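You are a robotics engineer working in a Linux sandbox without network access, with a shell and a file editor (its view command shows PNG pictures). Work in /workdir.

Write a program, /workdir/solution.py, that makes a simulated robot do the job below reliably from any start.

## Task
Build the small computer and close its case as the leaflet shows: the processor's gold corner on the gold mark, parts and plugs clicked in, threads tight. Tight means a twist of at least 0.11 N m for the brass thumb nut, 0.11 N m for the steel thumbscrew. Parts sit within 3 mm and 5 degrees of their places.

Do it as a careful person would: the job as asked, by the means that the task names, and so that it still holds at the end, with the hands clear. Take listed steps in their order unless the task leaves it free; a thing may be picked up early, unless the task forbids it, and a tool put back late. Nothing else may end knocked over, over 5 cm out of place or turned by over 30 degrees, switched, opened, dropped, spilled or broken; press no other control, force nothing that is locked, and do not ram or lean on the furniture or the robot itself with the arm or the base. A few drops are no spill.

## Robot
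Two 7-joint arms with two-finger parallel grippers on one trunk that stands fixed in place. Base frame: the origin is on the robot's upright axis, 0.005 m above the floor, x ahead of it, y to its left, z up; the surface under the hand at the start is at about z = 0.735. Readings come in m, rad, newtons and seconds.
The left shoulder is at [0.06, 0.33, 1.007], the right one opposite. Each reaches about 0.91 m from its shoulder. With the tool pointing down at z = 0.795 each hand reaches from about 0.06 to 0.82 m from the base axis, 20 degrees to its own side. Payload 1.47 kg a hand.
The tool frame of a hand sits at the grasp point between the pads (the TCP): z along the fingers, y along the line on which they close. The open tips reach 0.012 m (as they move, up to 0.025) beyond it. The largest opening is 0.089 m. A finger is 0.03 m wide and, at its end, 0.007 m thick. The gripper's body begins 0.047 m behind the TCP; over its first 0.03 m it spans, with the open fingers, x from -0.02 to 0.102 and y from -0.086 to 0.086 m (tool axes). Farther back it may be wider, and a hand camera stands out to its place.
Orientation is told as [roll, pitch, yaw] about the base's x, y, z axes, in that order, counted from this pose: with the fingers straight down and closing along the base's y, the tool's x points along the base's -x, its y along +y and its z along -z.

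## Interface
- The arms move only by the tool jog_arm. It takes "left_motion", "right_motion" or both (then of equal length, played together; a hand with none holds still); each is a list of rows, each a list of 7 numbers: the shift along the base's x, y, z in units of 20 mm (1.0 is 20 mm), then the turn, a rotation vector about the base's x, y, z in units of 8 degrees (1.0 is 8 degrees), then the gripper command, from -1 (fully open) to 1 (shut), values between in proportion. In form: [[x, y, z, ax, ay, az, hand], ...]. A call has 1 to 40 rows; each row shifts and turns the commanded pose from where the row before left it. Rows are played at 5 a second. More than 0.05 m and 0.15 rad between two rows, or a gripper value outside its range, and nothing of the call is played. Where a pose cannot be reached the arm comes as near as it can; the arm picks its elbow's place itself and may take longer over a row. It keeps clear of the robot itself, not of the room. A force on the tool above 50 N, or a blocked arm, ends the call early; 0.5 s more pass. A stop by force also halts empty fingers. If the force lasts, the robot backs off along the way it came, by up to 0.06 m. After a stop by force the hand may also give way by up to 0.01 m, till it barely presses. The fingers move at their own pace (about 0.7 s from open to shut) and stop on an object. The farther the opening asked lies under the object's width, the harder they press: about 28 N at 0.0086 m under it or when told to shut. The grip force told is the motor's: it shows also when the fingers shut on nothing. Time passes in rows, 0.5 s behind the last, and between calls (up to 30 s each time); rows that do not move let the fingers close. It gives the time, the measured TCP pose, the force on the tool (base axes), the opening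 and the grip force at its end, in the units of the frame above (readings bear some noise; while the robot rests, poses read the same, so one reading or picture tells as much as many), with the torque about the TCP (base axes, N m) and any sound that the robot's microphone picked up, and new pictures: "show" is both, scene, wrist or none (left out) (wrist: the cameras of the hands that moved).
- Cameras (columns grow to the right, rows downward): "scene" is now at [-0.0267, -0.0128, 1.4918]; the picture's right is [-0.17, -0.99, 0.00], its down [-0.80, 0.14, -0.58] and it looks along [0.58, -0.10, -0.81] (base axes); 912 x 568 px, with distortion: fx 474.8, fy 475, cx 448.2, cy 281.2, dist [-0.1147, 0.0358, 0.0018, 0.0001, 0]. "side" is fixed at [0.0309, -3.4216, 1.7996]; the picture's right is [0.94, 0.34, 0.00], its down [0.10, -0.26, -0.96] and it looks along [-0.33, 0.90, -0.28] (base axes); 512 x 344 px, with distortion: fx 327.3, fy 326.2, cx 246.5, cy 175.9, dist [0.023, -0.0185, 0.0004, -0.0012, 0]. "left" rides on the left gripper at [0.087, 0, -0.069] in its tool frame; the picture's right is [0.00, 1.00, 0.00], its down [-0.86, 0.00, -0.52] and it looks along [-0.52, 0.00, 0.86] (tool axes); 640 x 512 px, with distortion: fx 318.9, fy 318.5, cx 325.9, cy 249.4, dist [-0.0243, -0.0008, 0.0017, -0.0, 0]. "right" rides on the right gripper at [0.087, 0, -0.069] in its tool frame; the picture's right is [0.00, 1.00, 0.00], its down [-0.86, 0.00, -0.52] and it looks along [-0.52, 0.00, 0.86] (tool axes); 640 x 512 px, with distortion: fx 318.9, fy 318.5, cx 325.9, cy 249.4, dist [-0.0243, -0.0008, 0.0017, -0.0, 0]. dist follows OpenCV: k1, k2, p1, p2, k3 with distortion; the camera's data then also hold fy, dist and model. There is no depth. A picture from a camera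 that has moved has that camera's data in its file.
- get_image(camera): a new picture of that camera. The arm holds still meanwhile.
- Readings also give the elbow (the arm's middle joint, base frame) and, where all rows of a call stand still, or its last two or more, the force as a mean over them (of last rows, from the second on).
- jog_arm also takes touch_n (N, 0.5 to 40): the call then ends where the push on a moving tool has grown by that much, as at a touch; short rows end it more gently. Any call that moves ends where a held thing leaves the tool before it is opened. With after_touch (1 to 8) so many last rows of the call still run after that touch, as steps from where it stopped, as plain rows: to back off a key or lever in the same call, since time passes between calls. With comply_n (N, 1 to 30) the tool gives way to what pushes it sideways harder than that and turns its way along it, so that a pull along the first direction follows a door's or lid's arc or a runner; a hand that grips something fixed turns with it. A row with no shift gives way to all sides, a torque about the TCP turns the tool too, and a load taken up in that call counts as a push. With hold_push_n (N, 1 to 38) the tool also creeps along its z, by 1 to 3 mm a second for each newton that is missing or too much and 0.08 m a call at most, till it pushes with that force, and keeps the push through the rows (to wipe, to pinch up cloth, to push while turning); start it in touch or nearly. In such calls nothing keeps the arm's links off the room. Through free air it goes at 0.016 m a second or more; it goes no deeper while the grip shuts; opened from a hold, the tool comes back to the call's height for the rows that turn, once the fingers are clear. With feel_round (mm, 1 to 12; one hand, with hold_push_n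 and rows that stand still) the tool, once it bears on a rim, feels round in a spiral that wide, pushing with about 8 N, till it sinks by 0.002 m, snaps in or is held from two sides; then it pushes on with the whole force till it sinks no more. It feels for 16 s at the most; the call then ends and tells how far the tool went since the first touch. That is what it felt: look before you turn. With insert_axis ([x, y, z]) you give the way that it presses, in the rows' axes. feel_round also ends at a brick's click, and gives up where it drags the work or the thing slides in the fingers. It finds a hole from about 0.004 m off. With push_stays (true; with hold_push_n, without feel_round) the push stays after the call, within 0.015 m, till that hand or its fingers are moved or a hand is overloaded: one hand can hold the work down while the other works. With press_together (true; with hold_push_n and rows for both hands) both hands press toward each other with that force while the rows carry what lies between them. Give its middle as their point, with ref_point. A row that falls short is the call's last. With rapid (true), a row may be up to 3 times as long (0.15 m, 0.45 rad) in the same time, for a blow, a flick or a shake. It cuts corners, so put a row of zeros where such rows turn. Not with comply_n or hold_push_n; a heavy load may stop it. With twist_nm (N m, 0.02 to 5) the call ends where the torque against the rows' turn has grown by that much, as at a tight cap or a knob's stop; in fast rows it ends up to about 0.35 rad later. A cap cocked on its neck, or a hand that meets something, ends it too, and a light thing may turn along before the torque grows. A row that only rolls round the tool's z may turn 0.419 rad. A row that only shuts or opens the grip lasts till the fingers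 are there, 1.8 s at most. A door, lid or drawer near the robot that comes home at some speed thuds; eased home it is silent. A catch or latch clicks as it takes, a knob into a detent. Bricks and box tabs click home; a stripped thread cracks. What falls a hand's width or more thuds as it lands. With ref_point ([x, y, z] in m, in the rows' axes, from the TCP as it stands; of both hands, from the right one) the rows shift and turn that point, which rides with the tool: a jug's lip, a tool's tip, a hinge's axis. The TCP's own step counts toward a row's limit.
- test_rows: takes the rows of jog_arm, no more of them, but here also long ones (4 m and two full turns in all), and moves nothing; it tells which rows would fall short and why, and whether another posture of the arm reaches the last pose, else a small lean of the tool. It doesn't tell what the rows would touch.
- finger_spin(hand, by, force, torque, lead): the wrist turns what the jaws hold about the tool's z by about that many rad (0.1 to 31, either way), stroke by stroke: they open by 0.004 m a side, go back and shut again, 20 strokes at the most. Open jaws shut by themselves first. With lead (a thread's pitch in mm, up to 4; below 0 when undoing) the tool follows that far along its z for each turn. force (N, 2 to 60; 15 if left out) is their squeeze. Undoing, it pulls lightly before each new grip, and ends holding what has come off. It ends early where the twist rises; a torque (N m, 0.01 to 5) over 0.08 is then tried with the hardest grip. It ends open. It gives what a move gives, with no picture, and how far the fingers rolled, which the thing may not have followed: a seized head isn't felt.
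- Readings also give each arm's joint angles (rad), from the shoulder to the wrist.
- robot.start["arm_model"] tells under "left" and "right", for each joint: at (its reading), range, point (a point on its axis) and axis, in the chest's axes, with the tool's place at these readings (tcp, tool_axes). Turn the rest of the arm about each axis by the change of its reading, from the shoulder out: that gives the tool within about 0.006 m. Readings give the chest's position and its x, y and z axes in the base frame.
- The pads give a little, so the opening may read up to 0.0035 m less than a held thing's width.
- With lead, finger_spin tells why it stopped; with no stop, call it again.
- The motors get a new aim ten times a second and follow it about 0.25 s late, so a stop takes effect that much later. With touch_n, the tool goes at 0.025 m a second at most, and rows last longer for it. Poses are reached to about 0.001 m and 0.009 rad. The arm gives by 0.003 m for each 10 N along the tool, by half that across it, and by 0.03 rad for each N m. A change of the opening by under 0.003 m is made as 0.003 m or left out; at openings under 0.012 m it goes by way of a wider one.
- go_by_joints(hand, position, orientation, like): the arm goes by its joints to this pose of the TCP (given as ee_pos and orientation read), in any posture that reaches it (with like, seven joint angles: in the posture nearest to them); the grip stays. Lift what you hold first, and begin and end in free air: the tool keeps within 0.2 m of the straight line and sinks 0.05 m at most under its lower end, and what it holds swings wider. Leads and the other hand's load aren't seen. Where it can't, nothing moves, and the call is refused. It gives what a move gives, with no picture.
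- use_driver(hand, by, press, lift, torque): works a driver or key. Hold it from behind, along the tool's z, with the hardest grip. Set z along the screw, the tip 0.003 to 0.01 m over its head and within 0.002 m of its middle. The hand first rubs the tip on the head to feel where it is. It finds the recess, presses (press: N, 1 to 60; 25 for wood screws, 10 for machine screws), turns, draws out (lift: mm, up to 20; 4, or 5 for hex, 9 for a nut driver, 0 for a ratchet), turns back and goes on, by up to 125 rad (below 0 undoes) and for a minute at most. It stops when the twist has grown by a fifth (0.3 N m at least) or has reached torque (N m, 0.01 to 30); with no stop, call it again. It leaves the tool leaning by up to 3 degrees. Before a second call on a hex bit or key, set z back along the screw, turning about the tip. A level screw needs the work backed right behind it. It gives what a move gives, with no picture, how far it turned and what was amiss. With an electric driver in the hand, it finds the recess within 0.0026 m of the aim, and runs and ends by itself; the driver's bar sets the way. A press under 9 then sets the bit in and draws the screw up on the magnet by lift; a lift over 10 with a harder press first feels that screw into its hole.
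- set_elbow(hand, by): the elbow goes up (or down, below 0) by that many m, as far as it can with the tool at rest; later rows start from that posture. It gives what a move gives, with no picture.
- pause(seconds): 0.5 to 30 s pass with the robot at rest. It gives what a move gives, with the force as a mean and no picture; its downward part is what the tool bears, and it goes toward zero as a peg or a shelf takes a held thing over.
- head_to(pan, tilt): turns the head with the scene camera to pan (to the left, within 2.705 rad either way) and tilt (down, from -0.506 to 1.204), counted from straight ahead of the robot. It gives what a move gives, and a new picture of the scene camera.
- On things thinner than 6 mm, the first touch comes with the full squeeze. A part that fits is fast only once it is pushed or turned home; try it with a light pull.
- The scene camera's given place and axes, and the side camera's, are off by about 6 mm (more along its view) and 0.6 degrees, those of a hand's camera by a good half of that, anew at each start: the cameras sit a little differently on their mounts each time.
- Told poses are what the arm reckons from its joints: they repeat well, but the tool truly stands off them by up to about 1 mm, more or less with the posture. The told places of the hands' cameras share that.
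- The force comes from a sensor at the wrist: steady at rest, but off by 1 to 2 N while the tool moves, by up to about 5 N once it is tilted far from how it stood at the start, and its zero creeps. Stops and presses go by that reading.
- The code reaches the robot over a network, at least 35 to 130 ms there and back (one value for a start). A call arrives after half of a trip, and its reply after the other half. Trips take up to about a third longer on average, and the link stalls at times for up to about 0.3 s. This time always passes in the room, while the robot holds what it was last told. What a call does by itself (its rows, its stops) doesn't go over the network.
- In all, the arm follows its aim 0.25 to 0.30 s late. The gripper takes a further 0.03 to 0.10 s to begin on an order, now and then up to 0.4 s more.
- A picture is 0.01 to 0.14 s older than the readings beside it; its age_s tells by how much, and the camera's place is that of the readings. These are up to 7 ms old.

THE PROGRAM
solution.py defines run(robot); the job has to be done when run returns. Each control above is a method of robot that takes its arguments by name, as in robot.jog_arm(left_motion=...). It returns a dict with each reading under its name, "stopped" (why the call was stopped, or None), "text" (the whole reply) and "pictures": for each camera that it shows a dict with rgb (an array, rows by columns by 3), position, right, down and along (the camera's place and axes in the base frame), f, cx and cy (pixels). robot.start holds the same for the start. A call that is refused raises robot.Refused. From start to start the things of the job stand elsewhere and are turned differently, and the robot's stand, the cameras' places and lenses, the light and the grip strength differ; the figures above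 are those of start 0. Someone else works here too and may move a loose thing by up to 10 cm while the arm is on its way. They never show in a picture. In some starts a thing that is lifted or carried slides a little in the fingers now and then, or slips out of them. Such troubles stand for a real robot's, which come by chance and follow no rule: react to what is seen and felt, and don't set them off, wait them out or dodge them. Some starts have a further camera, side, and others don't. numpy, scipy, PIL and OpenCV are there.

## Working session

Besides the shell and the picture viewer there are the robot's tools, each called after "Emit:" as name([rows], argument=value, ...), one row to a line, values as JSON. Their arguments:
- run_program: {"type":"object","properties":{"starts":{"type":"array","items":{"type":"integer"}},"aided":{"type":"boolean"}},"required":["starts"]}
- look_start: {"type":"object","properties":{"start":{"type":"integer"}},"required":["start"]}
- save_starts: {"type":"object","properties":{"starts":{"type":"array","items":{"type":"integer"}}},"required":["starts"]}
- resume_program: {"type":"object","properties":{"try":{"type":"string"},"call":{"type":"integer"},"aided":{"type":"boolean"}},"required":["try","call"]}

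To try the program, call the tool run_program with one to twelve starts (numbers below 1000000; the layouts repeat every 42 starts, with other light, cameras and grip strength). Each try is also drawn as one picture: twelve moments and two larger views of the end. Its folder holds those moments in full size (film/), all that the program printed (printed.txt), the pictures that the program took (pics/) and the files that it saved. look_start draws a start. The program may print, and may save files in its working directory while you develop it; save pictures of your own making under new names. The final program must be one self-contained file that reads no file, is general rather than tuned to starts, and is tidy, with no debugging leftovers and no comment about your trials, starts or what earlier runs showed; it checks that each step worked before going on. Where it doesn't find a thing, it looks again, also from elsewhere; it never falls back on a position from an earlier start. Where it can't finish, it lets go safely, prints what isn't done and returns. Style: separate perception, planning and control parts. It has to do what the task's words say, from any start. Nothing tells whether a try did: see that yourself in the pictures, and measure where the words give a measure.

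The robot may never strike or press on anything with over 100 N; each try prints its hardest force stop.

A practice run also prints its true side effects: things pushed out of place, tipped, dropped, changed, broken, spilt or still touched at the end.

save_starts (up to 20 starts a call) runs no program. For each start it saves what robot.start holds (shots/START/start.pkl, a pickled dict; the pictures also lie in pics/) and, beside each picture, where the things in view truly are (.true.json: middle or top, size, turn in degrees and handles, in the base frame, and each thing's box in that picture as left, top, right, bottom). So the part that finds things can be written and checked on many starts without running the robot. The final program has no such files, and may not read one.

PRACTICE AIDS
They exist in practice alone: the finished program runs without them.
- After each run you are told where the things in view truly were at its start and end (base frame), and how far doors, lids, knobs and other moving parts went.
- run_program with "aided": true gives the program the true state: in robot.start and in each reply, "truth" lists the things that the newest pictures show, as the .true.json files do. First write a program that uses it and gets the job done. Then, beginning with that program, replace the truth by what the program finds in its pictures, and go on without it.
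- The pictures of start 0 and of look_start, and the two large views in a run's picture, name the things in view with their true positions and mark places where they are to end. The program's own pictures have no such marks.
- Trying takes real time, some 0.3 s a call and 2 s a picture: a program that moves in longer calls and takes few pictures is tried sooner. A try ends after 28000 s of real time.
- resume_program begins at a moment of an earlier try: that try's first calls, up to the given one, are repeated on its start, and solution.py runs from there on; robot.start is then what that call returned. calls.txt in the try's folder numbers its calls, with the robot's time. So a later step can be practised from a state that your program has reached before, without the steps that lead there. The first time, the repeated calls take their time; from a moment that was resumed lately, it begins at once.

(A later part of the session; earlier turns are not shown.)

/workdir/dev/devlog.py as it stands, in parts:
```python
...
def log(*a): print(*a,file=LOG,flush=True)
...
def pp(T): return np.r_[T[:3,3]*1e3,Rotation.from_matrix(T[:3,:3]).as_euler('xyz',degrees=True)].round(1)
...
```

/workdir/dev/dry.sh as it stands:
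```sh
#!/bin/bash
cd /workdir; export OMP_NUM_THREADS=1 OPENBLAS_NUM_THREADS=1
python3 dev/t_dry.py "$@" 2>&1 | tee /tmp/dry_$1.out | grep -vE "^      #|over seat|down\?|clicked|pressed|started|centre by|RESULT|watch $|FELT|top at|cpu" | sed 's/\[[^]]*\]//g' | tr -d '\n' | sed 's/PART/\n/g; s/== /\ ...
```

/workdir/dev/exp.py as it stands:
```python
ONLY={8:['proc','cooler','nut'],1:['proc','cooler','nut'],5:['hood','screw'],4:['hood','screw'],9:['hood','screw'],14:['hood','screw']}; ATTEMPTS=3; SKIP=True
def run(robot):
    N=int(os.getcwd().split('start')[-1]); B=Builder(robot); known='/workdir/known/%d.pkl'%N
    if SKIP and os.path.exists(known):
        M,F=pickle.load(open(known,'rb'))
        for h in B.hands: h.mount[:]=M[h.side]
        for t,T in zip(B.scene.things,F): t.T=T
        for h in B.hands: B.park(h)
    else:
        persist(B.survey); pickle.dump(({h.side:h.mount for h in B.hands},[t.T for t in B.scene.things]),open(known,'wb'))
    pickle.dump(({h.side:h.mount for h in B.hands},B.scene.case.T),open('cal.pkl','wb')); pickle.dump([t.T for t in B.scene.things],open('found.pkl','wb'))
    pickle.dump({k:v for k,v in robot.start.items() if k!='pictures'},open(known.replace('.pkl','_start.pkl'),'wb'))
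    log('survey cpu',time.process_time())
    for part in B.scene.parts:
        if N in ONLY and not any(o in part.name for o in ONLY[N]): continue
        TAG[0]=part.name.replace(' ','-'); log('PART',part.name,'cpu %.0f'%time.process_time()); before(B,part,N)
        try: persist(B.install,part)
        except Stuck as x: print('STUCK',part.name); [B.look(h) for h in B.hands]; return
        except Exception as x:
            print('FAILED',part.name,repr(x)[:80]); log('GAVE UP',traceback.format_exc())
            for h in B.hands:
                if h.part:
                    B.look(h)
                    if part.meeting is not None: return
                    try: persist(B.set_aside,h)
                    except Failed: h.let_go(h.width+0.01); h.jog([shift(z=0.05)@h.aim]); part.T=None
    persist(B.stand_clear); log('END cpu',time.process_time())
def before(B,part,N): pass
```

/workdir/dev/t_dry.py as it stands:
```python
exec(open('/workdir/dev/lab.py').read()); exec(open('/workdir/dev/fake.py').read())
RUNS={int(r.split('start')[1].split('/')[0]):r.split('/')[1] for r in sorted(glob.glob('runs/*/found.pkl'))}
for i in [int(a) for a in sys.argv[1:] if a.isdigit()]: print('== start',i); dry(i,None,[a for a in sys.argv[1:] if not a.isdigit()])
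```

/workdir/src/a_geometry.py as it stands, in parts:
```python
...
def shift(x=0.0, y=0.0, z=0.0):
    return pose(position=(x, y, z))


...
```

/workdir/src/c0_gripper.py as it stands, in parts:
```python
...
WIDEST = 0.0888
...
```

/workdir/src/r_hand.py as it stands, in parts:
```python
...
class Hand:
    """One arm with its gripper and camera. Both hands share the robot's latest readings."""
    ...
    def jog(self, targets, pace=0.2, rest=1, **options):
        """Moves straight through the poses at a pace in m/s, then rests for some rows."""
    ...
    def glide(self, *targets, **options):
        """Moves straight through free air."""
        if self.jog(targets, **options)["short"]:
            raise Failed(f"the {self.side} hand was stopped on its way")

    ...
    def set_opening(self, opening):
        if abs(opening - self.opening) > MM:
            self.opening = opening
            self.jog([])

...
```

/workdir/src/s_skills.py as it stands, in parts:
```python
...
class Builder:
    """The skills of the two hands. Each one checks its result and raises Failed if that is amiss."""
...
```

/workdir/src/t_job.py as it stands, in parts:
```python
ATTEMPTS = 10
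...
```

```bash
cd /workdir && ls known | grep -v _start | tr '\n' ' '; python3 - <<'E'
s=open('/workdir/dev/exp.py').read()
s=s[s.index('def run(robot)'):s.index('def before(')]
s=s.replace("if N in ONLY and not any(o in part.name for o in ONLY[N]): continue","if spec(N,part) is None: continue")
head='''ONLY={23:'left_mem! right_mem plug rear_disk!',22:'sound! right_mem! plug front_disk!',25:'network! left_mem! plug middle_disk!',28:'sound! right_mem! plug hood!',
30:'plug hood left_thumbscrew! right_thumbscrew',31:'network! plug rear_disk! hood left_thumbscrew!',24:'proc! cooler! cell! sink! data!',26:'proc! cooler front_thumb sink! fan!',
27:'proc! cooler rear_thumb! cell! power!',29:'proc! cooler! rear_thumb! sink!',20:'cell! fan! sound! power',21:'cell! sink! fan! network! power'}; ATTEMPTS=6; SKIP=True; SEED=0
'''
tail='''def spec(N,part): return next((o for o in ONLY[N].split() if o.split('!')[0].replace('_',' ') in part.name),None)
ARM={}; _lift,_swing=Builder.lift,Hand.swing
def drop(h):
    p=h.part; log('DROP',p.name,pp(h.T)); ARM.pop(p,None)
    h.set_opening(min(h.width+0.008,WIDEST)); h.jog([],rest=2); h.set_opening(0)
def lift(B,h,height):
    _lift(B,h,height); m=ARM.get(h.part)
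    if m is not None and m<0: h.jog([shift(z=-m)@h.aim],touch_n=7) if h.part.meeting is not None else h.glide(shift(z=-m)@h.aim); drop(h)
def swing(h,*route,**k):
    m=ARM.get(h.part)
    if m and m>0 and route:
        way=[h.joints,*route]; x=m*len(route); i=int(x); _swing(h,*way[1:i+1],way[i]+(way[i+1]-way[i])*(x-i)); drop(h)
    _swing(h,*route,**k)
Builder.lift,Hand.swing=lift,swing
def before(B,part,N):
    o=spec(N,part); r=np.random.default_rng([SEED,N,B.scene.parts.index(part)])
    if '!' in o: ARM[part]=float(o.split('!')[1]) if o[-1]!='!' else -0.01 if part.meeting is not None else -r.uniform(0.001,0.1) if r.random()<0.45 or part is B.scene.hood else r.uniform(0.1,0.9)
'''
open('/workdir/dev/exp.py','w').write(head+s+tail)
E
(W=150 dev/dry.sh 23 > /tmp/o1 2>&1 &); W=150 dev/dry.sh 24 > /tmp/o2 2>&1; sleep 15; cat /tmp/o1; grep -E "nut|plug|FAIL|GAVE|screw" /tmp/o2
```

```text
0.pkl 1.pkl 10.pkl 11.pkl 12.pkl 13.pkl 14.pkl 15.pkl 16.pkl 17.pkl 18.pkl 19.pkl 2.pkl 20.pkl 21.pkl 22.pkl 23.pkl 24.pkl 25.pkl 26.pkl 27.pkl 28.pkl 29.pkl 3.pkl 30.pkl 31.pkl 4.pkl 5.pkl 6.pkl 7.pkl 8.pkl 9.pkl ==start 23views 18
 processor pick right 0 cost 0.05 width 38.0 open 55.9 seat cost 0.03 open 55.9 
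 coolerGAVEUP cooler Traceback (most recent call last): File "<string>", line 44, in dry File "/workdir/src/t_job.py", line 8, in persist return skill
 rear thumb nut pick left 7 cost 6.23 width 8.0 open 12.2 hand over 1 cost 3.47 + 0.67 seat cost 0.72 open 35.9 stroke 1 True turned 1.60 F M stroke 2
 front thumb nut pick left 10 cost 9.79 width 10.2 open 28.1 hand over 7 cost 6.57 + 1.00 hand over 0 cost 3.52 + 0.58 seat cost 0.77 open 35.9 stroke
 clock cell pick right 0 cost 0.06 width 3.2 open 21.1 seat cost 0.04 open 21.1 
 heat sink pick right 1 cost 0.06 width 32.0 open 49.9 seat cost 0.02 open 49.9 
 left memory module pick left 1 cost 1.52 width 6.8 open 24.7 seat cost 1.46 open 13.0 
 right memory module pick left 1 cost 1.49 width 6.8 open 24.7 seat cost 1.46 open 13.0 
 sound card pick left 1 cost 0.15 width 1.6 open 19.5 seat cost 0.12 open 19.5 
 network card pick left 1 cost 0.16 width 1.6 open 19.5 seat cost 0.12 open 19.5 
 case fan pick left 7 cost 3.73 width 60.0 open 77.9 hand over 3 cost 3.71 + 0.61 seat cost 0.65 open 68.8 
 data plug pick right 6 cost 6.99 width 15.7 open 19.9 hand over 3 cost 4.42 + 0.72 seat cost 0.64 open 17.1 
 power plug pick right 2 cost 6.07 width 29.3 open 42.0 hand over 1 cost 3.53 + 1.28 seat cost 0.06 open 24.7 
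 rear disk pick left 0 cost 0.59 width 7.0 open 24.9 seat cost 0.06 open 24.9 
 middle disk pick left 2 cost 0.73 width 7.0 open 24.9 seat cost 0.22 open 19.7 
 front disk pick left 0 cost 0.67 width 7.0 open 24.9 seat cost 0.23 open 19.7 
 hood pick left 20 cost 6.96 width 10.0 open 18.8 set aside pick right 1 cost 1.82 width 17.4 open 35.3 seat cost 0.17 open 35.3 
 left thumbscrew pick left 16 cost 3.64 width 3.5 open 21.4 hand over 0 cost 3.62 + 0.94 seat cost 0.87 open 35.9 stroke 1 True turned 1.60 F M stroke
 right thumbscrew pick left 14 cost 3.56 width 3.5 open 21.4 hand over 0 cost 3.54 + 1.37 seat cost 0.79 open 35.9 stroke 1 True turned 1.60 F M strok
 rear thumb nut pick right 10 cost 5.72 width 8.0 open 25.9 hand over 1 cost 3.59 + 0.57 seat cost 0.71 open 35.9 stroke 1 True turned 1.60 F M stroke
 front thumb nut pick right 4 cost 5.56 width 8.0 open 25.9 hand over 1 cost 3.50 + 0.71 seat cost 0.75 open 35.9 stroke 1 True turned 1.60 F M stroke
 data plug pick right 6 cost 6.86 width 15.7 open 19.9 hand over 3 cost 4.44 + 0.72 seat cost 0.64 open 17.1 
 power plug pick right 2 cost 6.23 width 29.3 open 42.0 hand over 1 cost 3.62 + 1.28 seat cost 0.05 open 24.7 
 left thumbscrew pick right 17 cost 3.59 width 3.5 open 21.4 hand over 0 cost 3.54 + 0.96 self.hand_over(hand, costs)/workdir/src/s_skills.py:58: User
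 right thumbscrew pick left 14 cost 3.60 width 3.5 open 21.4 hand over 0 cost 3.59 + 1.28 seat cost 0.84 open 35.9 stroke 1 True turned 1.60 F M strok
```

```bash
cd /workdir && ls src dev && wc -l src/*.py && cat build.sh && cat dev/exp.py
```

```text
dev:
C0.pkl
ba.py
base0.py
case2.py
clicks.py
collect1.py
collect2.py
devlog.py
dry.sh
exp.py
exp_ref.py
fake.py
felt.py
fits.py
full.py
keep.sh
l.sh
lab.py
m_case.txt
m_case2.txt
map.py
meas.py
q.sh
ref.pkl
refan.py
rep.py
show.sh
sum.py
sum_survey.py
t_dry.py
t_fan.py
t_grips.py
t_room.py
t_spots.py
t_survey.py
tools.py
tune.py
tune_parts.out
tune_parts.py
views.py
x_stiff.py

src:
a_geometry.py
b_solids.py
c0_gripper.py
c1_shapes.py
c2_parts.py
d_vision.py
e_detect.py
f_scene.py
k_kinematics.py
m_paths.py
n_grasps.py
r_hand.py
s_skills.py
t_job.py
   116 src/a_geometry.py
   146 src/b_solids.py
    34 src/c0_gripper.py
   102 src/c1_shapes.py
   138 src/c2_parts.py
   211 src/d_vision.py
   159 src/e_detect.py
   265 src/f_scene.py
    90 src/k_kinematics.py
   128 src/m_paths.py
   314 src/n_grasps.py
   158 src/r_hand.py
   512 src/s_skills.py
    28 src/t_job.py
  2401 total
#!/bin/bash
# usage: build.sh [dev-main.py] ; FINAL=1 strips #DEV lines
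cd /workdir
python3 - "$@" <<'P'
import sys,glob,os
parts=[open(f).read().rstrip('\n') for f in sorted(glob.glob('src/*.py'))]
if os.environ.get('FINAL'):
    text='\n'.join(l for l in '\n\n\n'.join(parts).split('\n') if not l.endswith('#DEV'))+'\n'
else:
    text='\n\n\n'.join(parts+[open(f).read() for f in ['dev/devlog.py']+sys.argv[1:]])
open('solution.py','w').write(text); compile(text,'solution.py','exec')
P
ONLY={23:'left_mem! right_mem plug rear_disk!',22:'sound! right_mem! plug front_disk!',25:'network! left_mem! plug middle_disk!',28:'sound! right_mem! plug hood!',
30:'plug hood left_thumbscrew! right_thumbscrew',31:'network! plug rear_disk! hood left_thumbscrew!',24:'proc! cooler! cell! sink! data!',26:'proc! cooler front_thumb sink! fan!',
27:'proc! cooler rear_thumb! cell! power!',29:'proc! cooler! rear_thumb! sink!',20:'cell! fan! sound! power',21:'cell! sink! fan! network! power'}; ATTEMPTS=6; SKIP=True; SEED=0
def run(robot):
    N=int(os.getcwd().split('start')[-1]); B=Builder(robot); known='/workdir/known/%d.pkl'%N
    if SKIP and os.path.exists(known):
        M,F=pickle.load(open(known,'rb'))
        for h in B.hands: h.mount[:]=M[h.side]
        for t,T in zip(B.scene.things,F): t.T=T
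        for h in B.hands: B.park(h)
    else:
        persist(B.survey); pickle.dump(({h.side:h.mount for h in B.hands},[t.T for t in B.scene.things]),open(known,'wb'))
    pickle.dump(({h.side:h.mount for h in B.hands},B.scene.case.T),open('cal.pkl','wb')); pickle.dump([t.T for t in B.scene.things],open('found.pkl','wb'))
    pickle.dump({k:v for k,v in robot.start.items() if k!='pictures'},open(known.replace('.pkl','_start.pkl'),'wb'))
    log('survey cpu',time.process_time())
    for part in B.scene.parts:
        if spec(N,part) is None: continue
        TAG[0]=part.name.replace(' ','-'); log('PART',part.name,'cpu %.0f'%time.process_time()); before(B,part,N)
        try: persist(B.install,part)
        except Stuck as x: print('STUCK',part.name); [B.look(h) for h in B.hands]; return
        except Exception as x:
            print('FAILED',part.name,repr(x)[:80]); log('GAVE UP',traceback.format_exc())
            for h in B.hands:
                if h.part:
                    B.look(h)
                    if part.meeting is not None: return
                    try: persist(B.set_aside,h)
                    except Failed: h.let_go(h.width+0.01); h.jog([shift(z=0.05)@h.aim]); part.T=None
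    persist(B.stand_clear); log('END cpu',time.process_time())
def spec(N,part): return next((o for o in ONLY[N].split() if o.split('!')[0].replace('_',' ') in part.name),None)
ARM={}; _lift,_swing=Builder.lift,Hand.swing
def drop(h):
    p=h.part; log('DROP',p.name,pp(h.T)); ARM.pop(p,None)
    h.set_opening(min(h.width+0.008,WIDEST)); h.jog([],rest=2); h.set_opening(0)
def lift(B,h,height):
    _lift(B,h,height); m=ARM.get(h.part)
    if m is not None and m<0: h.jog([shift(z=-m)@h.aim],touch_n=7) if h.part.meeting is not None else h.glide(shift(z=-m)@h.aim); drop(h)
def swing(h,*route,**k):
    m=ARM.get(h.part)
    if m and m>0 and route:
        way=[h.joints,*route]; x=m*len(route); i=int(x); _swing(h,*way[1:i+1],way[i]+(way[i+1]-way[i])*(x-i)); drop(h)
    _swing(h,*route,**k)
Builder.lift,Hand.swing=lift,swing
def before(B,part,N):
    o=spec(N,part); r=np.random.default_rng([SEED,N,B.scene.parts.index(part)])
    if '!' in o: ARM[part]=float(o.split('!')[1]) if o[-1]!='!' else -0.01 if part.meeting is not None else -r.uniform(0.001,0.1) if r.random()<0.45 or part is B.scene.hood else r.uniform(0.1,0.9)
```

```bash
cd /workdir && cat src/s_skills.py | head -420
```

```text
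LEEWAY = 1.8 * MM  # how well the height of a held part is known
TIGHT = 0.16       # N m
LEAST_STROKES, MOST_STROKES = 6, 60
CASE_GRIP, CASE_DRAW = pinch((-112, -25, 19), -Z, X, 2)[0], 0.037
BOARD_TOUCH = pinch((-78, 35, BOARD_TOP), -Z, Y, 0)[0]
CELL_ROLLS = [20 * DEG] * 22  # the round cell clicks in only one way up


class Builder:
    """The skills of the two hands. Each one checks its result and raises Failed if that is amiss."""

    def __init__(self, robot):
        readings = dict(robot.start)
        self.hands = [Hand(robot, side, readings) for side in ("left", "right")]
        self.scene = Scene(parts_in_order())
        self.planner = Planner(self.scene, self.hands)
        self.search_distances = itertools.cycle((0.38, 0.3, 0.5))
        self.case_drawn = False

    def look(self, hand):
        return hand.look(self.planner.partner(hand))

    def look_at_case(self, *hands):
        """A view by each hand, with the arms' errors taken out by the look of the case."""
        views = [self.look(hand) for hand in hands]
        for hand, view, change in zip(hands, views, self.scene.anchor(views)):
            hand.correct(change)
            view.correct(change)
        return views

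    def rise(self, hand):
        """Lifts a hand until it is clear of everything."""
        clear = self.planner.way_up(hand)
        if gap(clear, hand.aim)[0] > 0:
            hand.glide(clear, rest=0)

    def go(self, hand, *poses):
        """Brings a hand to the first pose from above, in a posture that suits the later ones too."""
        self.rise(hand)
        if not self.planner.partner(hand).part:
            self.park(self.planner.partner(hand))
        route = self.planner.route(hand, poses)
        if not route:
            self.park(hand)
            route = self.planner.route(hand, poses)
        if not route:
            self.planner.failures.append((hand, poses[:2][-1]))
            raise Failed(f"the {hand.side} arm has no free way")
        hand.swing(*route)
        if gap(hand.aim, poses[0])[0] > 0.003:
            hand.glide(poses[0])

    def carry(self, hand, goal, then):
        """Takes the held part to a goal, from where the tool will go on through other poses."""
        self.park(self.planner.partner(hand))
        way = self.planner.carrying(hand.part, hand.part.T, goal)
        if not way:
            return self.go(hand, goal @ hand.grip.T, *then)
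        hand.glide(*(T @ hand.grip.T for T in way), pace=0.08, **({} if hand.part.meeting is None else {"touch_n": 7}))

    def is_parked(self, hand):
        return gap(hand.T, self.planner.parking(hand))[0] < 0.03

    def park(self, hand):
        if not self.is_parked(hand):
            self.rise(hand)
            hand.swing(*self.planner.route(hand, [self.planner.parking(hand)]) or ())

    def view_from(self, hand, target, sights):
        """A view from the first of some sights that the hand gets to, in a list that is empty if it gets to none."""
        self.rise(hand)
        route = self.planner.route_to_see(hand, target, sights)
        hand.swing(*route)
        return [self.look(hand)] if route else []

    def view_from_above(self, hand, target, distance):
        sights = [(bearing(180, tilt), distance + further, [bearing(side)])
                  for further in (0, 0.06) for tilt in (0, 15, 30) for side in (0, -50, 50)]
        return self.view_from(hand, target, sights)

    def view_bench(self, hand, distance=0.45):
        """Views of the hand's half of the bench."""
        self.park(self.planner.partner(hand))
        self.rise(hand)
        hand.set_opening(0)
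        inner, outer = (0.1, 0.4) if hand.side == "left" else (-0.16, -0.42)
        return [view for x, y in ((-0.17, outer), (0.14, outer), (0.19, inner), (-0.17, inner))
                for view in self.view_from_above(hand, apply(self.scene.case.T, (x, y, 0)), distance)]

    def view_case(self, hand):
        """Views of the case from all sides."""
        yaw, side, views = yaw_of(self.scene.case.T) / DEG, 1 if hand.side == "left" else -1, []
        for azimuth, tilt, toward in ((180, 30, 60), (90, 30, 0), (0, 15, 0), (-90, 15, -90), (150, 30, -135)):
            sights = [(bearing(yaw + side * azimuth, tilt * share), distance, [bearing(yaw + side * toward * share)])
                      for share in (1, 0.6) for distance in (0.27, 0.31, 0.35, 0.39)]
            views += self.view_from(hand, apply(self.scene.case.T, (0, 0.02, 0.02)), sights)
        return views

    def view_touching(self, hand):
        """A view of the case while the finger tips touch its board: it ties the camera to the fingers."""
        T = self.scene.case.T @ BOARD_TOUCH.T
        self.go(hand, backward(T, 0.012), T)
        touched = hand.touch(-Z * 0.02, 2.5, 0.006)
        view = self.look(hand)
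        view.touch = apply(hand.T, Z * tip_reach(0)) if touched else None
        return view

    def survey(self):
        """Finds the case, calibrates both cameras on it and finds everything else."""
        left, scene = self.hands[0], self.scene
        self.park(self.hands[1])
        left.set_opening(0)
        if not any(scene.find_case(self.view_from_above(left, np.array((x, y, BENCH_HEIGHT)), 0.45))
                   for x, y in ((0.52, 0.05), (0.6, -0.05), (0.42, 0), (0.55, 0.15))):
            raise Failed("the case was not found")
        views = [view for hand in self.hands for view in self.view_bench(hand) + self.view_case(hand)]
        if not scene.calibrate(views, (7, 7, 8), (0.3, 0.3, 2)):
            raise Failed("the cameras could not be calibrated")
        if not scene.find_fixtures(views):
            views += [view for hand in self.hands for view in self.view_bench(hand, 0.55)]
            if not scene.find_fixtures(views):
                raise Failed("the hood or a holder was not found")
        scene.calibrate(views + [self.view_touching(hand) for hand in self.hands[::-1]], 1.5, 0.2)
        for part in sorted(scene.parts, key=lambda part: -np.prod(part.bounds.half)):
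            if part.T is None:
                scene.find(part, views)
            elif part.shape is PROCESSOR:
                scene.orient(part, views)

    def view_round(self, part, distance):
        """Views from above on either side of the place of a part, by the nearer hand."""
        point, distance = np.r_[apply(part.T, part.middle)[:2], self.scene.level], distance + part.size
        hand = self.hands[int(point[1] < 0)]
        self.park(self.planner.partner(hand))
        self.rise(hand)
        hand.set_opening(0)
        return [view for y in (-0.2, 0.2) for view in self.view_from_above(hand, point + distance * np.array((-0.1, y, 0)), distance)]

    def search(self, part, views=()):
        """Looks for a part that is not where it was thought to be: round that place, then all over the bench."""
        part.home, part.origin = part.home or part.origin, None
        scene, views = self.scene, list(views)
        if part.T is not None:
            views += self.view_round(part, 0.33)
            if part is scene.hood and not part.home and scene.find_near(part, [flat_pose(*part.T[:2, 3], scene.level, yaw_of(part.T))], 90, views):
                part.astray = False
                return
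            if scene.find(part, views) > SURE_MERIT:
                return
        distance = next(self.search_distances)
        views += [view for hand in self.hands for view in self.view_bench(hand, distance)]
        merit = scene.find(part, views)
        if LEAST_MERIT < merit < SURE_MERIT:
            merit = scene.find(part, views + self.view_round(part, 0.24))
        part.astray = merit < LEAST_MERIT
        if part.astray:
            part.misses.clear()
            raise Failed(f"the {part.name} was not found")

    def back_off(self, hand, part, reason):
        """Gives up a grasp, and notes that it failed."""
        self.planner.failures.append((hand, hand.aim))
        part.misses.append(part.T)
        part.astray = True
        hand.jog([backward(hand.aim, APPROACH)], touch_n=7)
        raise Failed(reason)

    def grasp(self, stance, part):
        """Goes in along the fingers, shuts them and checks that they hold the part."""
        hand, T = stance.hand, stance.tool(part.T)
        hand.glide(stance.tool(part.T, 0.035), rest=0)
        if hand.touch((T - hand.aim)[:3, 3], 6, 0.02) and gap(hand.T, T)[0] > 0.003:
            self.back_off(hand, part, "the fingers met something")
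        hand.set_opening(0)
        if not max(-0.004, MM - stance.grip.width) < hand.width - stance.grip.width < 0.002:
            hand.set_opening(stance.opening)
            self.back_off(hand, part, "the fingers missed it")
        centred = twist_between(T, hand.T) * (1, 0, 1, 0, 1, 0)
        hand.part, hand.grip, hand.fumbles = part, Grip(twisted(stance.grip.T, centred), stance.grip.width), 0
        part.origin, part.home, part.fall = part.home, None, None

    def lift(self, hand, height):
        """Lifts the held part with a light pull. If it does not come, it is on its thread already or else it is let go."""
        part, low = hand.part, hand.aim
        part.engaged = False
        if hand.jog([shift(z=height) @ low], touch_n=14)["stopped"]:
            hand.jog([low], pace=0.03)
            part.engaged = part.pitch and self.scene.is_in_place(part, 0.008, 0.4)
            if not part.engaged:
                hand.let_go(min(hand.width + 0.008, WIDEST))
                self.back_off(hand, part, f"the {part.name} is caught")

    def pick(self, part, plan):
        """Picks a part up after a close look, in the stance that `plan` gives; tells that stance."""
        views = []
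        for least_support, leeway in ((0.46, 0.004), (0.42, 0.004), (0, 0.006), (0, 0.012)):
            if part.T is None or part.astray:
                self.search(part, views)
            stance, planned = plan(), part.T
            if stance is None:
                part.astray = True
                part.misses.append(part.T)
                raise Failed(f"the fingers have no room to take the {part.name}")
            hand, T = stance.hand, stance.tool(part.T)
            log("  pick", hand.side, [*part.grips, *part.spare_grips, stance.grip].index(stance.grip), "cost %.2f width %.1f open %.1f" % (stance.cost, stance.grip.width * 1e3, stance.opening * 1e3), pp(T))  #DEV
            self.rise(hand)
            hand.set_opening(stance.opening)
            self.go(hand, backward(T, APPROACH), T, *stance.later)
            views = [self.look(hand)]
            part.astray = self.scene.follow_resting(part, views) <= least_support * (not part.home)
            if not part.astray and np.all(np.less(gap(planned, part.T), (leeway, 0.15))):
                self.grasp(stance, part)
                self.lift(hand, 0.01 if stance.later else 0.03)
                return stance
        raise Failed(f"it could not be told where the {part.name} lies")

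    def lay_down(self, hand):
        """Lowers the held part until it touches, and lets it go."""
        hand.touch(-Z * 0.25, 2.5, 0.008)
        hand.let_go(min(hand.grip.width + 0.014, WIDEST))
        hand.jog([backward(hand.aim, APPROACH)], touch_n=7)

    def set_aside(self, hand):
        """Lays the held part down in a free place on the bench, or where it is if it cannot be taken there."""
        part, T = hand.part, None
        if self.planner.is_free(part):
            self.rise(hand)
            T = self.planner.free_place(hand)
        if T is not None:
            log("  set aside", pp(T))  #DEV
            self.go(hand, shift(z=0.015) @ T, T)
        self.lay_down(hand)
        part.astray, part.fall, part.origin = True, part.T[:3, 3] if T is None else None, None

    def draw_case(self):
        """Slides the case a little toward the robot, by its front wall."""
        hand, case = self.hands[1], self.scene.case
        T, self.case_drawn = case.T @ CASE_GRIP.T, True
        log("  draw case")  #DEV
        self.rise(hand)
        hand.set_opening(0.014)
        self.go(hand, backward(T, 0.035), T)
        self.look_at_case(hand)
        if not hand.touch((T - hand.aim)[:3, 3], 6, 0.02):
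            hand.set_opening(0)
            hand.jog([case.T @ shift(x=-CASE_DRAW) @ CASE_GRIP.T], pace=0.02)
            hand.ease()
            self.scene.move(case, case.T @ shift(x=(hand.T - T)[:3, 3] @ case.T[:3, 0]))
            hand.set_opening(0.014)
        hand.glide(backward(hand.aim, APPROACH))
        self.scene.follow(case, self.view_case(hand), (2, 2, 0), (0, 0, 0.7))

    def make_room(self, part):
        """Moves the case or the hood if it stands too close to a part, and the screws if they would lie too close to the closed case."""
        scene, planner, hood = self.scene, self.planner, self.scene.hood
        for other in scene.parts[-2:] if part is hood else [part]:
            if other.T is None or other.astray:
                self.search(other)
            if scene.is_behind_case(other) and not (self.case_drawn or hood.seated) and planner.picking_cost(other, hood.T) > DESPERATE_COST:
                self.draw_case()
            if part is hood:
                cost = planner.picking_cost(other, scene.case.T @ hood.seat)
                if cost > SET_ASIDE_COST + 1 or cost > CRAMPED_COST and cost > planner.picking_cost(other, hood.T) + 1:
                    any_grip = dict.fromkeys(planner.costs_to_seat(other), 0)
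                    self.set_aside(self.pick(other, lambda: planner.picking(other, any_grip)).hand)
            elif not hood.seated and hood.placed.distance(part.T[:3, 3]) < 0.12:
                if planner.picking_cost(part, hood.T) > max(CRAMPED_COST - 1, planner.picking_cost(part, shift(y=-1) @ hood.T) + 1):
                    stance = self.pick(hood, planner.hood_removal)
                    stance.hand.glide(*stance.later, pace=0.08)
                    self.lay_down(stance.hand)

    def see_held(self, hand, views):
        """Finds how the part sits in the fingers, if the views show that; the cell mirrors its surroundings and cannot be told there."""
        if hand.part.shape is not CELL:
            self.scene.follow(hand.part, views, (1, 0.4, 1), (0.5, 2, 0.5), hand.T @ shift(z=0.015))
        hand.grip = Grip(inverse(hand.part.T) @ hand.T, hand.grip.width)

    def hand_over(self, giver, costs):
        """Passes the held part to the other hand, or sets it aside if that cannot take it."""
        part, taker = giver.part, self.planner.partner(giver)
        self.see_held(giver, [self.look(giver)])
        takings = sorted(self.planner.takings(part, giver, giver.grip, costs), key=lambda taking: taking.cost)[:6]
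        meetings = [(*self.planner.meeting(giver, taking), taking) for taking in takings]
        meeting, cost, taking = min(meetings, key=lambda option: option[1] + option[2].cost, default=(None, np.inf, None))
        if not np.isfinite(cost):
            return self.set_aside(giver)
        log("  hand over", (*part.grips, *part.spare_grips).index(taking.grip), "cost %.2f + %.2f" % (taking.cost, cost), pp(meeting @ giver.grip.T), pp(taking.tool(meeting)))  #DEV
        self.carry(giver, meeting, [meeting @ giver.grip.backed(APPROACH)])
        self.rise(taker)
        taker.set_opening(taking.opening)
        later = self.planner.carrying(part, part.T, self.scene.case.T @ part.seat)
        self.go(taker, taking.tool(part.T, 0.035) @ shift(z=-0.075), *map(taking.tool, [part.T, *later]))
        taker.glide(taking.tool(part.T, 0.035))
        if part.shape is not CELL:
            self.scene.follow(part, [self.look(taker)], 1.2, 1.5)
        self.grasp(taking, part)
        giver.let_go(min(giver.grip.width + GIVING_SLACK, WIDEST))
        giver.jog([backward(giver.aim, 2 * APPROACH)])
        if part.shape is PROCESSOR:
            self.scene.orient(part, [self.look(taker)])
            taker.grip = Grip(inverse(part.T) @ taker.T, taker.grip.width)

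    def line_up(self, hand, place):
        """Brings the held part close over its place in the case, as both cameras see it."""
        part, watcher = hand.part, self.planner.partner(hand)
        self.rise(watcher)
        watcher.set_opening(0)
        watcher.swing(*self.planner.route_to_watch(hand))
        log("  watch", "NOWATCH" * int(self.is_parked(watcher)))  #DEV
        for _ in range(3):
            self.see_held(hand, self.look_at_case(hand, watcher))
            error = twist_between(self.scene.case.T @ place, part.T)
            log("  over seat", tw(self.scene.case.T @ place, part.T))  #DEV
            if np.hypot(*error[:2]) < 0.003 and np.linalg.norm(error[3:5]) < 3 * DEG:
                break
            hand.glide(shift(z=part.depth + HOVER) @ self.scene.case.T @ place @ hand.grip.T)
        hand.glide(shift(z=part.depth + 0.002) @ self.scene.case.T @ place @ hand.grip.T, pace=0.02, rest=2)

    def lower(self, hand, seat, zero):
        """Lowers the held part until it rests in its seat. Where it sticks it is wiggled ever wider; past the rim it is also pushed."""
        part, home = hand.part, seat @ hand.grip.T
        rim, floor = home[2, 3] + part.depth - LEEWAY, home[2, 3] + part.rest + part.drop + LEEWAY
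        lowest, free = np.inf, True
        for radius in np.array((0, 0.6, 1.2, 1.8, 2.6)) * MM:
            if radius:
                hand.wiggle(shift(z=(hand.T - home)[2, 3]) @ home, radius)
                free, lowest = hand.T[2, 3] < lowest - 0.8 * MM, min(lowest, hand.T[2, 3])
                log("  wiggled %.1f" % (radius * 1e3), tw(seat, part.T), hand._reading("moment"))  #DEV
                hand.ease()
            if free and lowest > floor:
                hand.touch(Z * ((home - hand.T)[2, 3] - 0.003), 3, 0.006 + part.depth / 20)
                lowest = min(lowest, hand.T[2, 3])
                log("  down?", tw(seat, part.T))  #DEV
            if part.clicks and lowest < rim + MM * bool(radius):
                lowest = min(lowest, self.press(hand, zero, home[2, 3] - 0.002, 22))
            if hand.clicked or lowest < floor and (radius > MM or lowest < rim and part.meeting is None):
                return
        hand.glide(shift(z=part.depth + HOVER) @ home, pace=0.03)
        raise Failed(f"the {part.name} did not go into its seat")

    def press(self, hand, zero, floor, most):
        """Presses down, harder step by step, until there is a click or the tool has sunk to a height; tells how low it got."""
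        force = 7
        while force <= most and not hand.clicked and hand.T[2, 3] > floor:
            before = hand.T[2, 3]
            hand.bear_down(force, zero)
            log("    pressed", force, hand.force - zero, hand._reading("moment"), "sank %.1f" % ((before - hand.T[2, 3]) * 1e3), "over floor %.1f" % ((hand.T[2, 3] - floor) * 1e3), hand.clicked)  #DEV
            force += 5 * (hand.T[2, 3] > before - 1.2 * MM)
        lowest = hand.T[2, 3]
        hand.ease()
        return lowest

    def roll(self, hand, seat, angle):
        """Turns the cell by an angle in its holder."""
        middle = seat @ shift(*hand.part.middle)
        upright = min((seat @ grip.T for grip in hand.part.grips[2:]), key=lambda T: gap(T, hand.T)[1])
        back, forth = (middle @ turn(X * side * angle / 2) @ inverse(middle) @ upright for side in (-1, 1))
        hand.set_opening(0.012)
        hand.glide(back, rest=0)
        if not hand.clicked:
            hand.set_opening(0)
            hand.glide(shift(z=0.004) @ back, shift(z=0.004) @ forth)

    def click_in(self, hand, seat, zero):
        """Presses the held part home and tells whether it clicked. If it did not, it must rest squarely in its seat."""
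        part = hand.part
        for angle in itertools.takewhile(lambda _: not hand.clicked, [0] + CELL_ROLLS * (part.shape is CELL)):
            if angle:
                self.roll(hand, seat, angle)
            self.press(hand, zero, hand.T[2, 3] - 0.006, part.most)
        if not hand.clicked:
            part.T = resting = shift(z=part.rest) @ seat
            self.see_held(hand, [self.look(each) for each in self.hands])
            if np.any(np.greater(gap(resting, part.T), (0.0025, 3.5 * DEG))):
                hand.touch(Z * part.depth, 5, 0.01)
                hand.ease()
                if not hand.clicked:
                    raise Failed(f"the {part.name} stuck aslant in its seat")
        return hand.clicked

    def withdraw(self, hand, part):
        """Lifts the opened fingers off a part. A plug's lead may hang on them, so they first slide out from under it."""
        if part.meeting is None:
            return hand.glide(shift(z=0.04) @ hand.aim, pace=0.05)
        low = hand.aim
        for x, y in ((-20, 0), (-35, 0), (-35, -6), (10, 0), (-45, 0)):
            hand.jog([shift(*self.scene.case.T[:3, :3] @ (x, y, 3) * MM) @ low], touch_n=7)
            if not hand.touch(Z * 0.06, 4, 0.025):
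                return
            hand.jog([shift(z=low[2, 3] - hand.aim[2, 3]) @ hand.aim], touch_n=7)
        raise Stuck("the lead is caught on the fingers")

    def press_home(self, part):
        """Clicks in a part that rests in its seat, with the finger tips on its top; tells whether it clicked."""
        stance = self.planner.pressing(part)
        if stance is None:
            return False
        hand, T = stance.hand, stance.tool(self.scene.case.T @ part.seat)
        self.rise(hand)
        hand.set_opening(stance.grip.width)
        self.go(hand, shift(z=0.012) @ T, T)
        zero, hand.clicked = hand.force, False
        hand.touch(-Z * 0.015, 3, 0.01)
        log("  top at", tw(T, hand.T))  #DEV
        if (hand.T - T)[2, 3] < part.rest + 2 * LEEWAY:
            self.press(hand, zero, hand.T[2, 3] - 0.007, part.most)
        hand.glide(shift(z=0.03) @ hand.aim, pace=0.05)
        return hand.clicked

    def screw_down(self, hand, seat):
        """Starts the thread, then turns stroke by stroke with a new grip on its axis; tells whether it ran down and ended tight."""
        part, start, angles = hand.part, hand.part.T, np.linspace(0, STROKE, 15)
        self.park(self.planner.partner(hand))
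        hand.jog([hand.loaded(start @ turn(-Z * angle) @ hand.grip.T, 3 * Z) for angle in angles])
        hand.ease()
        log("  started", tw(seat, part.T))  #DEV
        axes = [facing(seat[:3, 2], side * hand.T[:3, 0], seat[:3, 3]) for side in (1, -1)]
        axis, grip = min(itertools.product(axes, part.grips), key=lambda pair: gap(pair[0] @ pair[1].T, hand.T)[1] + 0.01 * pair[1].cost)
        arc, stops = [axis @ turn(Z * angle) @ grip.T for angle in angles], []
        log("  centre by", tw(hand.T, arc[0]))  #DEV
```

```bash
cd /workdir && sed -n 420,520p src/s_skills.py; cat src/t_job.py src/r_hand.py
```

```text
        log("  centre by", tw(hand.T, arc[0]))  #DEV
        while len(stops) < MOST_STROKES and stops[-2:] != [True, True]:
            hand.set_opening(grip.width + 0.008)
            hand.glide(*(T for T in arc if gap(T, arc[-1])[1] < gap(hand.T, arc[-1])[1]), rest=0)
            hand.set_opening(0)
            m0 = hand._reading("moment")  #DEV
            stops.append(hand.jog(arc[-2::-1], rest=0, twist_nm=TIGHT)["short"])
            log("  stroke", len(stops), stops[-1], "turned %.2f" % gap(hand.T, arc[-1])[1], "F", hand.force, "M", m0, hand._reading("moment") - m0)  #DEV
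            if len(stops) == LEAST_STROKES:
                hand.grip = Grip(inverse(shift(z=(start - seat)[2, 3]) @ axis) @ hand.T, grip.width)
                if not hand.touch(Z * 0.008, 4, 0.01):
                    raise Failed(f"the {part.name} did not take its thread")
                hand.jog([arc[0]], pace=0.03)
        hand.let_go(grip.width + 0.008)
        return LEAST_STROKES * (not part.engaged) < len(stops) < MOST_STROKES

    def check_seat(self, part, place):
        """Whether a part that was let go is seen to lie in its place."""
        views = self.look_at_case(*(hand for hand in self.hands if not self.is_parked(hand)))
        part.T = self.scene.case.T @ place
        support = self.scene.follow(part, views, 1, 1)
        if part.shape is PROCESSOR:
            self.scene.orient(part, views)
        log("  RESULT", part.name, tw(self.scene.case.T @ place, part.T))  #DEV
        return support > 0.4 and self.scene.is_in_place(part)

    def put_in(self, stance):
        """Sets the held part into its seat, fastens it there and checks that."""
        hand, part, case = stance.hand, stance.hand.part, self.scene.case
        place = part.seat @ stance.twin
        log("  seat", "cost %.2f open %.1f" % (stance.cost, stance.opening * 1e3), pp(case.T @ place @ hand.grip.T))  #DEV
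        if not part.engaged:
            self.carry(hand, shift(z=part.depth + HOVER) @ case.T @ place, [stance.tool(case.T @ part.seat), *stance.later])
            self.line_up(hand, place)
        seat, zero, hand.clicked, part.origin = case.T @ place, hand.force, False, ("case", shift(z=part.rest / 2) @ place)
        if not part.engaged:
            self.lower(hand, seat, zero)
        log("  FELT", part.name, tw(seat, part.T))  #DEV
        part.seated = self.screw_down(hand, seat) if part.pitch else part.clicks and self.click_in(hand, seat, zero)
        hand.let_go(min(stance.opening, hand.grip.width + 0.012))
        self.withdraw(hand, part)
        in_place = self.check_seat(part, place)
        if not part.rest:
            part.seated = in_place
        elif part.clicks and not hand.clicked:
            part.seated = False
            part.seated = self.press_home(part)
        if not part.seated:
            part.astray, part.fall = True, part.T[:3, 3]
            raise Failed(f"the {part.name} is not fast in its seat")
        self.park(self.planner.partner(hand))

    def take_stock(self, part):
        """Makes sure of what the hands hold after a failure, and of where a part is."""
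        for hand in self.hands:
            if hand.part:
                hand.fumbles += 1
                hand.set_opening(0)
                self.lift(hand, 0.01)
            if hand.part and (hand.part is not part or hand.fumbles > 2 and self.planner.is_free(part)):
                self.set_aside(hand)
        if not part.seated and (part.T is None or part.astray):
            self.search(part)
            part.seated = not part.rest and self.scene.is_in_place(part)

    def bring_in(self, part):
        """Takes a part to its seat, from where it lies or from the hand that has it."""
        if not any(hand.part for hand in self.hands):
            self.make_room(part)
        costs = self.planner.costs_to_seat(part)
        for _ in range(5):
            hand = next((hand for hand in self.hands if hand.part), None) or self.pick(part, lambda: self.planner.picking(part, costs)).hand
            stance = self.planner.seating(part, hand, hand.grip)
            if stance:
                return self.put_in(stance)
            self.hand_over(hand, costs)
        raise Failed(f"no grip was found that can seat the {part.name}")

    def install(self, part):
        self.take_stock(part)
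        if not part.seated:
            self.bring_in(part)
        part.home, part.astray = ("case", self.scene.nearest_place(part)), False
        self.scene.move(self.scene.case, self.scene.case.T)
        self.planner.failures.clear()

    def stand_clear(self):
        """Lays down whatever is still held and takes both hands away."""
        for hand in self.hands:
            if hand.part:
                self.set_aside(hand)
        for hand in self.hands:
            self.park(hand)
ATTEMPTS = 10


def persist(skill, *arguments):
    """Tries a skill until it works; if it never does, the last failure stands."""
    for attempts_left in reversed(range(ATTEMPTS)):
        try:
            return skill(*arguments)
        except Failed:
            log("FAILED", traceback.format_exc(0).strip())  #DEV
            if not attempts_left:
                raise


def run(robot):
    builder = Builder(robot)
    try:
        try:
            persist(builder.survey)
            for part in builder.scene.parts:
                persist(builder.install, part)
        except Failed as failure:
            print(f"Gave up, as {failure}.")
        persist(builder.stand_clear)
    except (Failed, Stuck) as failure:
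        print(f"The hands stay where they are, as {failure}.")
    missing = [part.name for part in builder.scene.parts if not part.seated]
    print(f"Not done: {', '.join(missing)}." if missing else "The computer is built and its case is closed.")
# ======================================================================================
# Control: the hands, and the skills built from their moves
# ======================================================================================

TOOL_DOWN = pose(np.diag([-1.0, 1.0, -1.0]))


class Failed(Exception):
    """A step did not work out."""


class Refusal(Failed):
    """The robot would not make a move."""


class Stuck(Exception):
    """A hand cannot get free, so the arms must not move any more."""


class Hand:
    """One arm with its gripper and camera. Both hands share the robot's latest readings."""

    def __init__(self, robot, side, readings):
        self.robot, self.side, self.readings = robot, side, readings
        chest = pose(Rotation.from_matrix(np.array(readings["chest axes"]).T).as_matrix(), readings["chest position"])
        self.kinematics = Kinematics(robot.start["arm_model"][side], chest)
        self.mount, self.error = np.eye(4), np.eye(4)
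        self.aim, self.opening = self.T, self.width
        self.part, self.grip, self.fumbles = None, None, 0
        self.clicked, self.trail = False, collections.deque(maxlen=8)

    def _reading(self, name):
        return np.array(self.readings[f"{self.side}_{name}"], float)

    @property
    def T(self):
        told = pose(Rotation.from_euler("xyz", self._reading("orientation")).as_matrix(), self._reading("ee_pos"))
        return self.error @ told @ TOOL_DOWN

    @property
    def joints(self):
        return self._reading("joint angles")

    @property
    def force(self):
        return self._reading("force")

    @property
    def width(self):
        return float(np.clip(self._reading("width"), 0, WIDEST))

    @property
    def load(self):
        """The box round the held part, in the tool's frame."""
        return self.part.bounds.at(inverse(self.grip.T)) if self.part else None

    @property
    def placed(self):
        return gripper_shape(self.width + bool(self.part) * MM).at(self.T)

    def correct(self, change):
        """Takes in by how much the tool truly stands off its reading; that holds until the arm swings elsewhere."""
        self.error, self.aim = rigid(change @ self.error), rigid(change @ self.aim)
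        if self.part:
            self.part.T = self.T @ inverse(self.grip.T)

    def _call(self, control, aim=None, **arguments):
        """Runs a control. The robot goes on from `aim`, or from where the tool is if the call ended early."""
        try:
            reply = getattr(self.robot, control)(**arguments)
        except self.robot.Refused as refusal:
            log("REFUSED", self.side, control, self.joints, {k: np.array(v) for k, v in arguments.items()}, self.readings["left_joint angles"], self.readings["right_joint angles"])  #DEV
            raise Refusal(f"the robot refused a move: {refusal}") from refusal
        self.readings.update(reply)
        reply["short"] = bool(reply["stopped"]) or any("out of reach" in name for name in reply)
        self.aim = self.T if aim is None or reply["short"] else aim
        if self.part:
            self.part.T = self.T @ inverse(self.grip.T)
        heard = str(reply.get("heard"))
        self.clicked = heard.rfind("snap") > heard.rfind("pop") or self.clicked and "pop" not in heard
        log_call(self, control, aim, arguments, reply)  #DEV
        if self.part and self.width < max(0.5 * MM, self.grip.width - 6 * MM):
            self.part.astray, self.part.fall, self.part = True, self.T[:3, 3], None
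            raise Failed("it slipped out of the fingers")
        return reply

    def jog(self, targets, pace=0.2, rest=1, **options):
        """Moves straight through the poses at a pace in m/s, then rests for some rows."""
        grip, rows, before = float(np.clip(1 - self.opening / (WIDEST / 2), -1, 1)), [], self.aim
        for T in targets:
            step = step_between(before, T)
            count = int(np.ceil(max(np.linalg.norm(step[:3]) / (0.2 * pace), np.linalg.norm(step[3:]) / 0.12, 1e-6)))
            rows += [[*(step / count / np.repeat((0.02, 8 * DEG), 3)).tolist(), grip]] * count
            before = T
        rows += [[0.0] * 6 + [grip]] * rest
        for first in range(0, len(rows), 40):
            reply = self._call("jog_arm", before, **{f"{self.side}_motion": rows[first:first + 40]}, **options)
            if reply["short"]:
                break
        return reply

    def glide(self, *targets, **options):
        """Moves straight through free air."""
        if self.jog(targets, **options)["short"]:
            raise Failed(f"the {self.side} hand was stopped on its way")

    def swing(self, *route, halvings=4):
        """Goes through postures by the joints. With a load the robot refuses some wide swings; those are made in halves."""
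        for joints in route:
            self.correct(inverse(self.error))
            start, T = self.joints, self.kinematics.forward(joints)[0][0]
            orientation = Rotation.from_matrix((T @ TOOL_DOWN)[:3, :3]).as_euler("xyz")
            try:
                if self._call("go_by_joints", T, hand=self.side, position=T[:3, 3].tolist(),
                              orientation=orientation.tolist(), like=joints.tolist())["short"]:
                    raise Failed(f"the {self.side} arm was stopped on its way")
                self.trail.append(start)
            except Refusal:
                if not halvings:
                    raise
                self.swing((start + joints) / 2, joints, halvings=halvings - 1)

    def touch(self, step, force, pace):
        """Goes on by a step, up to a touch; tells whether there was one."""
        return self.jog([shift(*step) @ self.aim], pace, touch_n=force)["short"]

    def loaded(self, T, force):
        """The aim at which the springy arm stands at a pose with that much more force on the tool."""
        return stepped(T, -self.kinematics.give(self.joints) @ force)

    def wiggle(self, T, radius):
        """Circles round a pose, out to a radius and back, while pressing down lightly."""
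        ways = [min(1, 3 * share, 3 - 3 * share) * bearing(1080 * share) for share in np.linspace(0, 1, 25)]
        self.jog([self.loaded(shift(*radius * way) @ T, 3.5 * Z - 1.5 * way) for way in ways], rest=2)

    def bear_down(self, force, zero):
        """Presses straight down with about that force."""
        self.jog([self.loaded(self.aim, force * Z + zero - self.force)], pace=0.02, rest=2)

    def ease(self):
        """Takes all force off without moving."""
        self.jog([self.T], pace=0.04, rest=2)

    def set_opening(self, opening):
        if abs(opening - self.opening) > MM:
            self.opening = opening
            self.jog([])

    def let_go(self, opening):
        self.part = None
        self.set_opening(opening)

    def look(self, partner):
        picture = self.robot.get_image(camera=self.side)["pictures"][self.side]
        view = View(picture, self.mount, Shape.join([self.placed, partner.placed]))
        view.told = self.error @ view.told
        save_view(view, self)  #DEV
        return view
```

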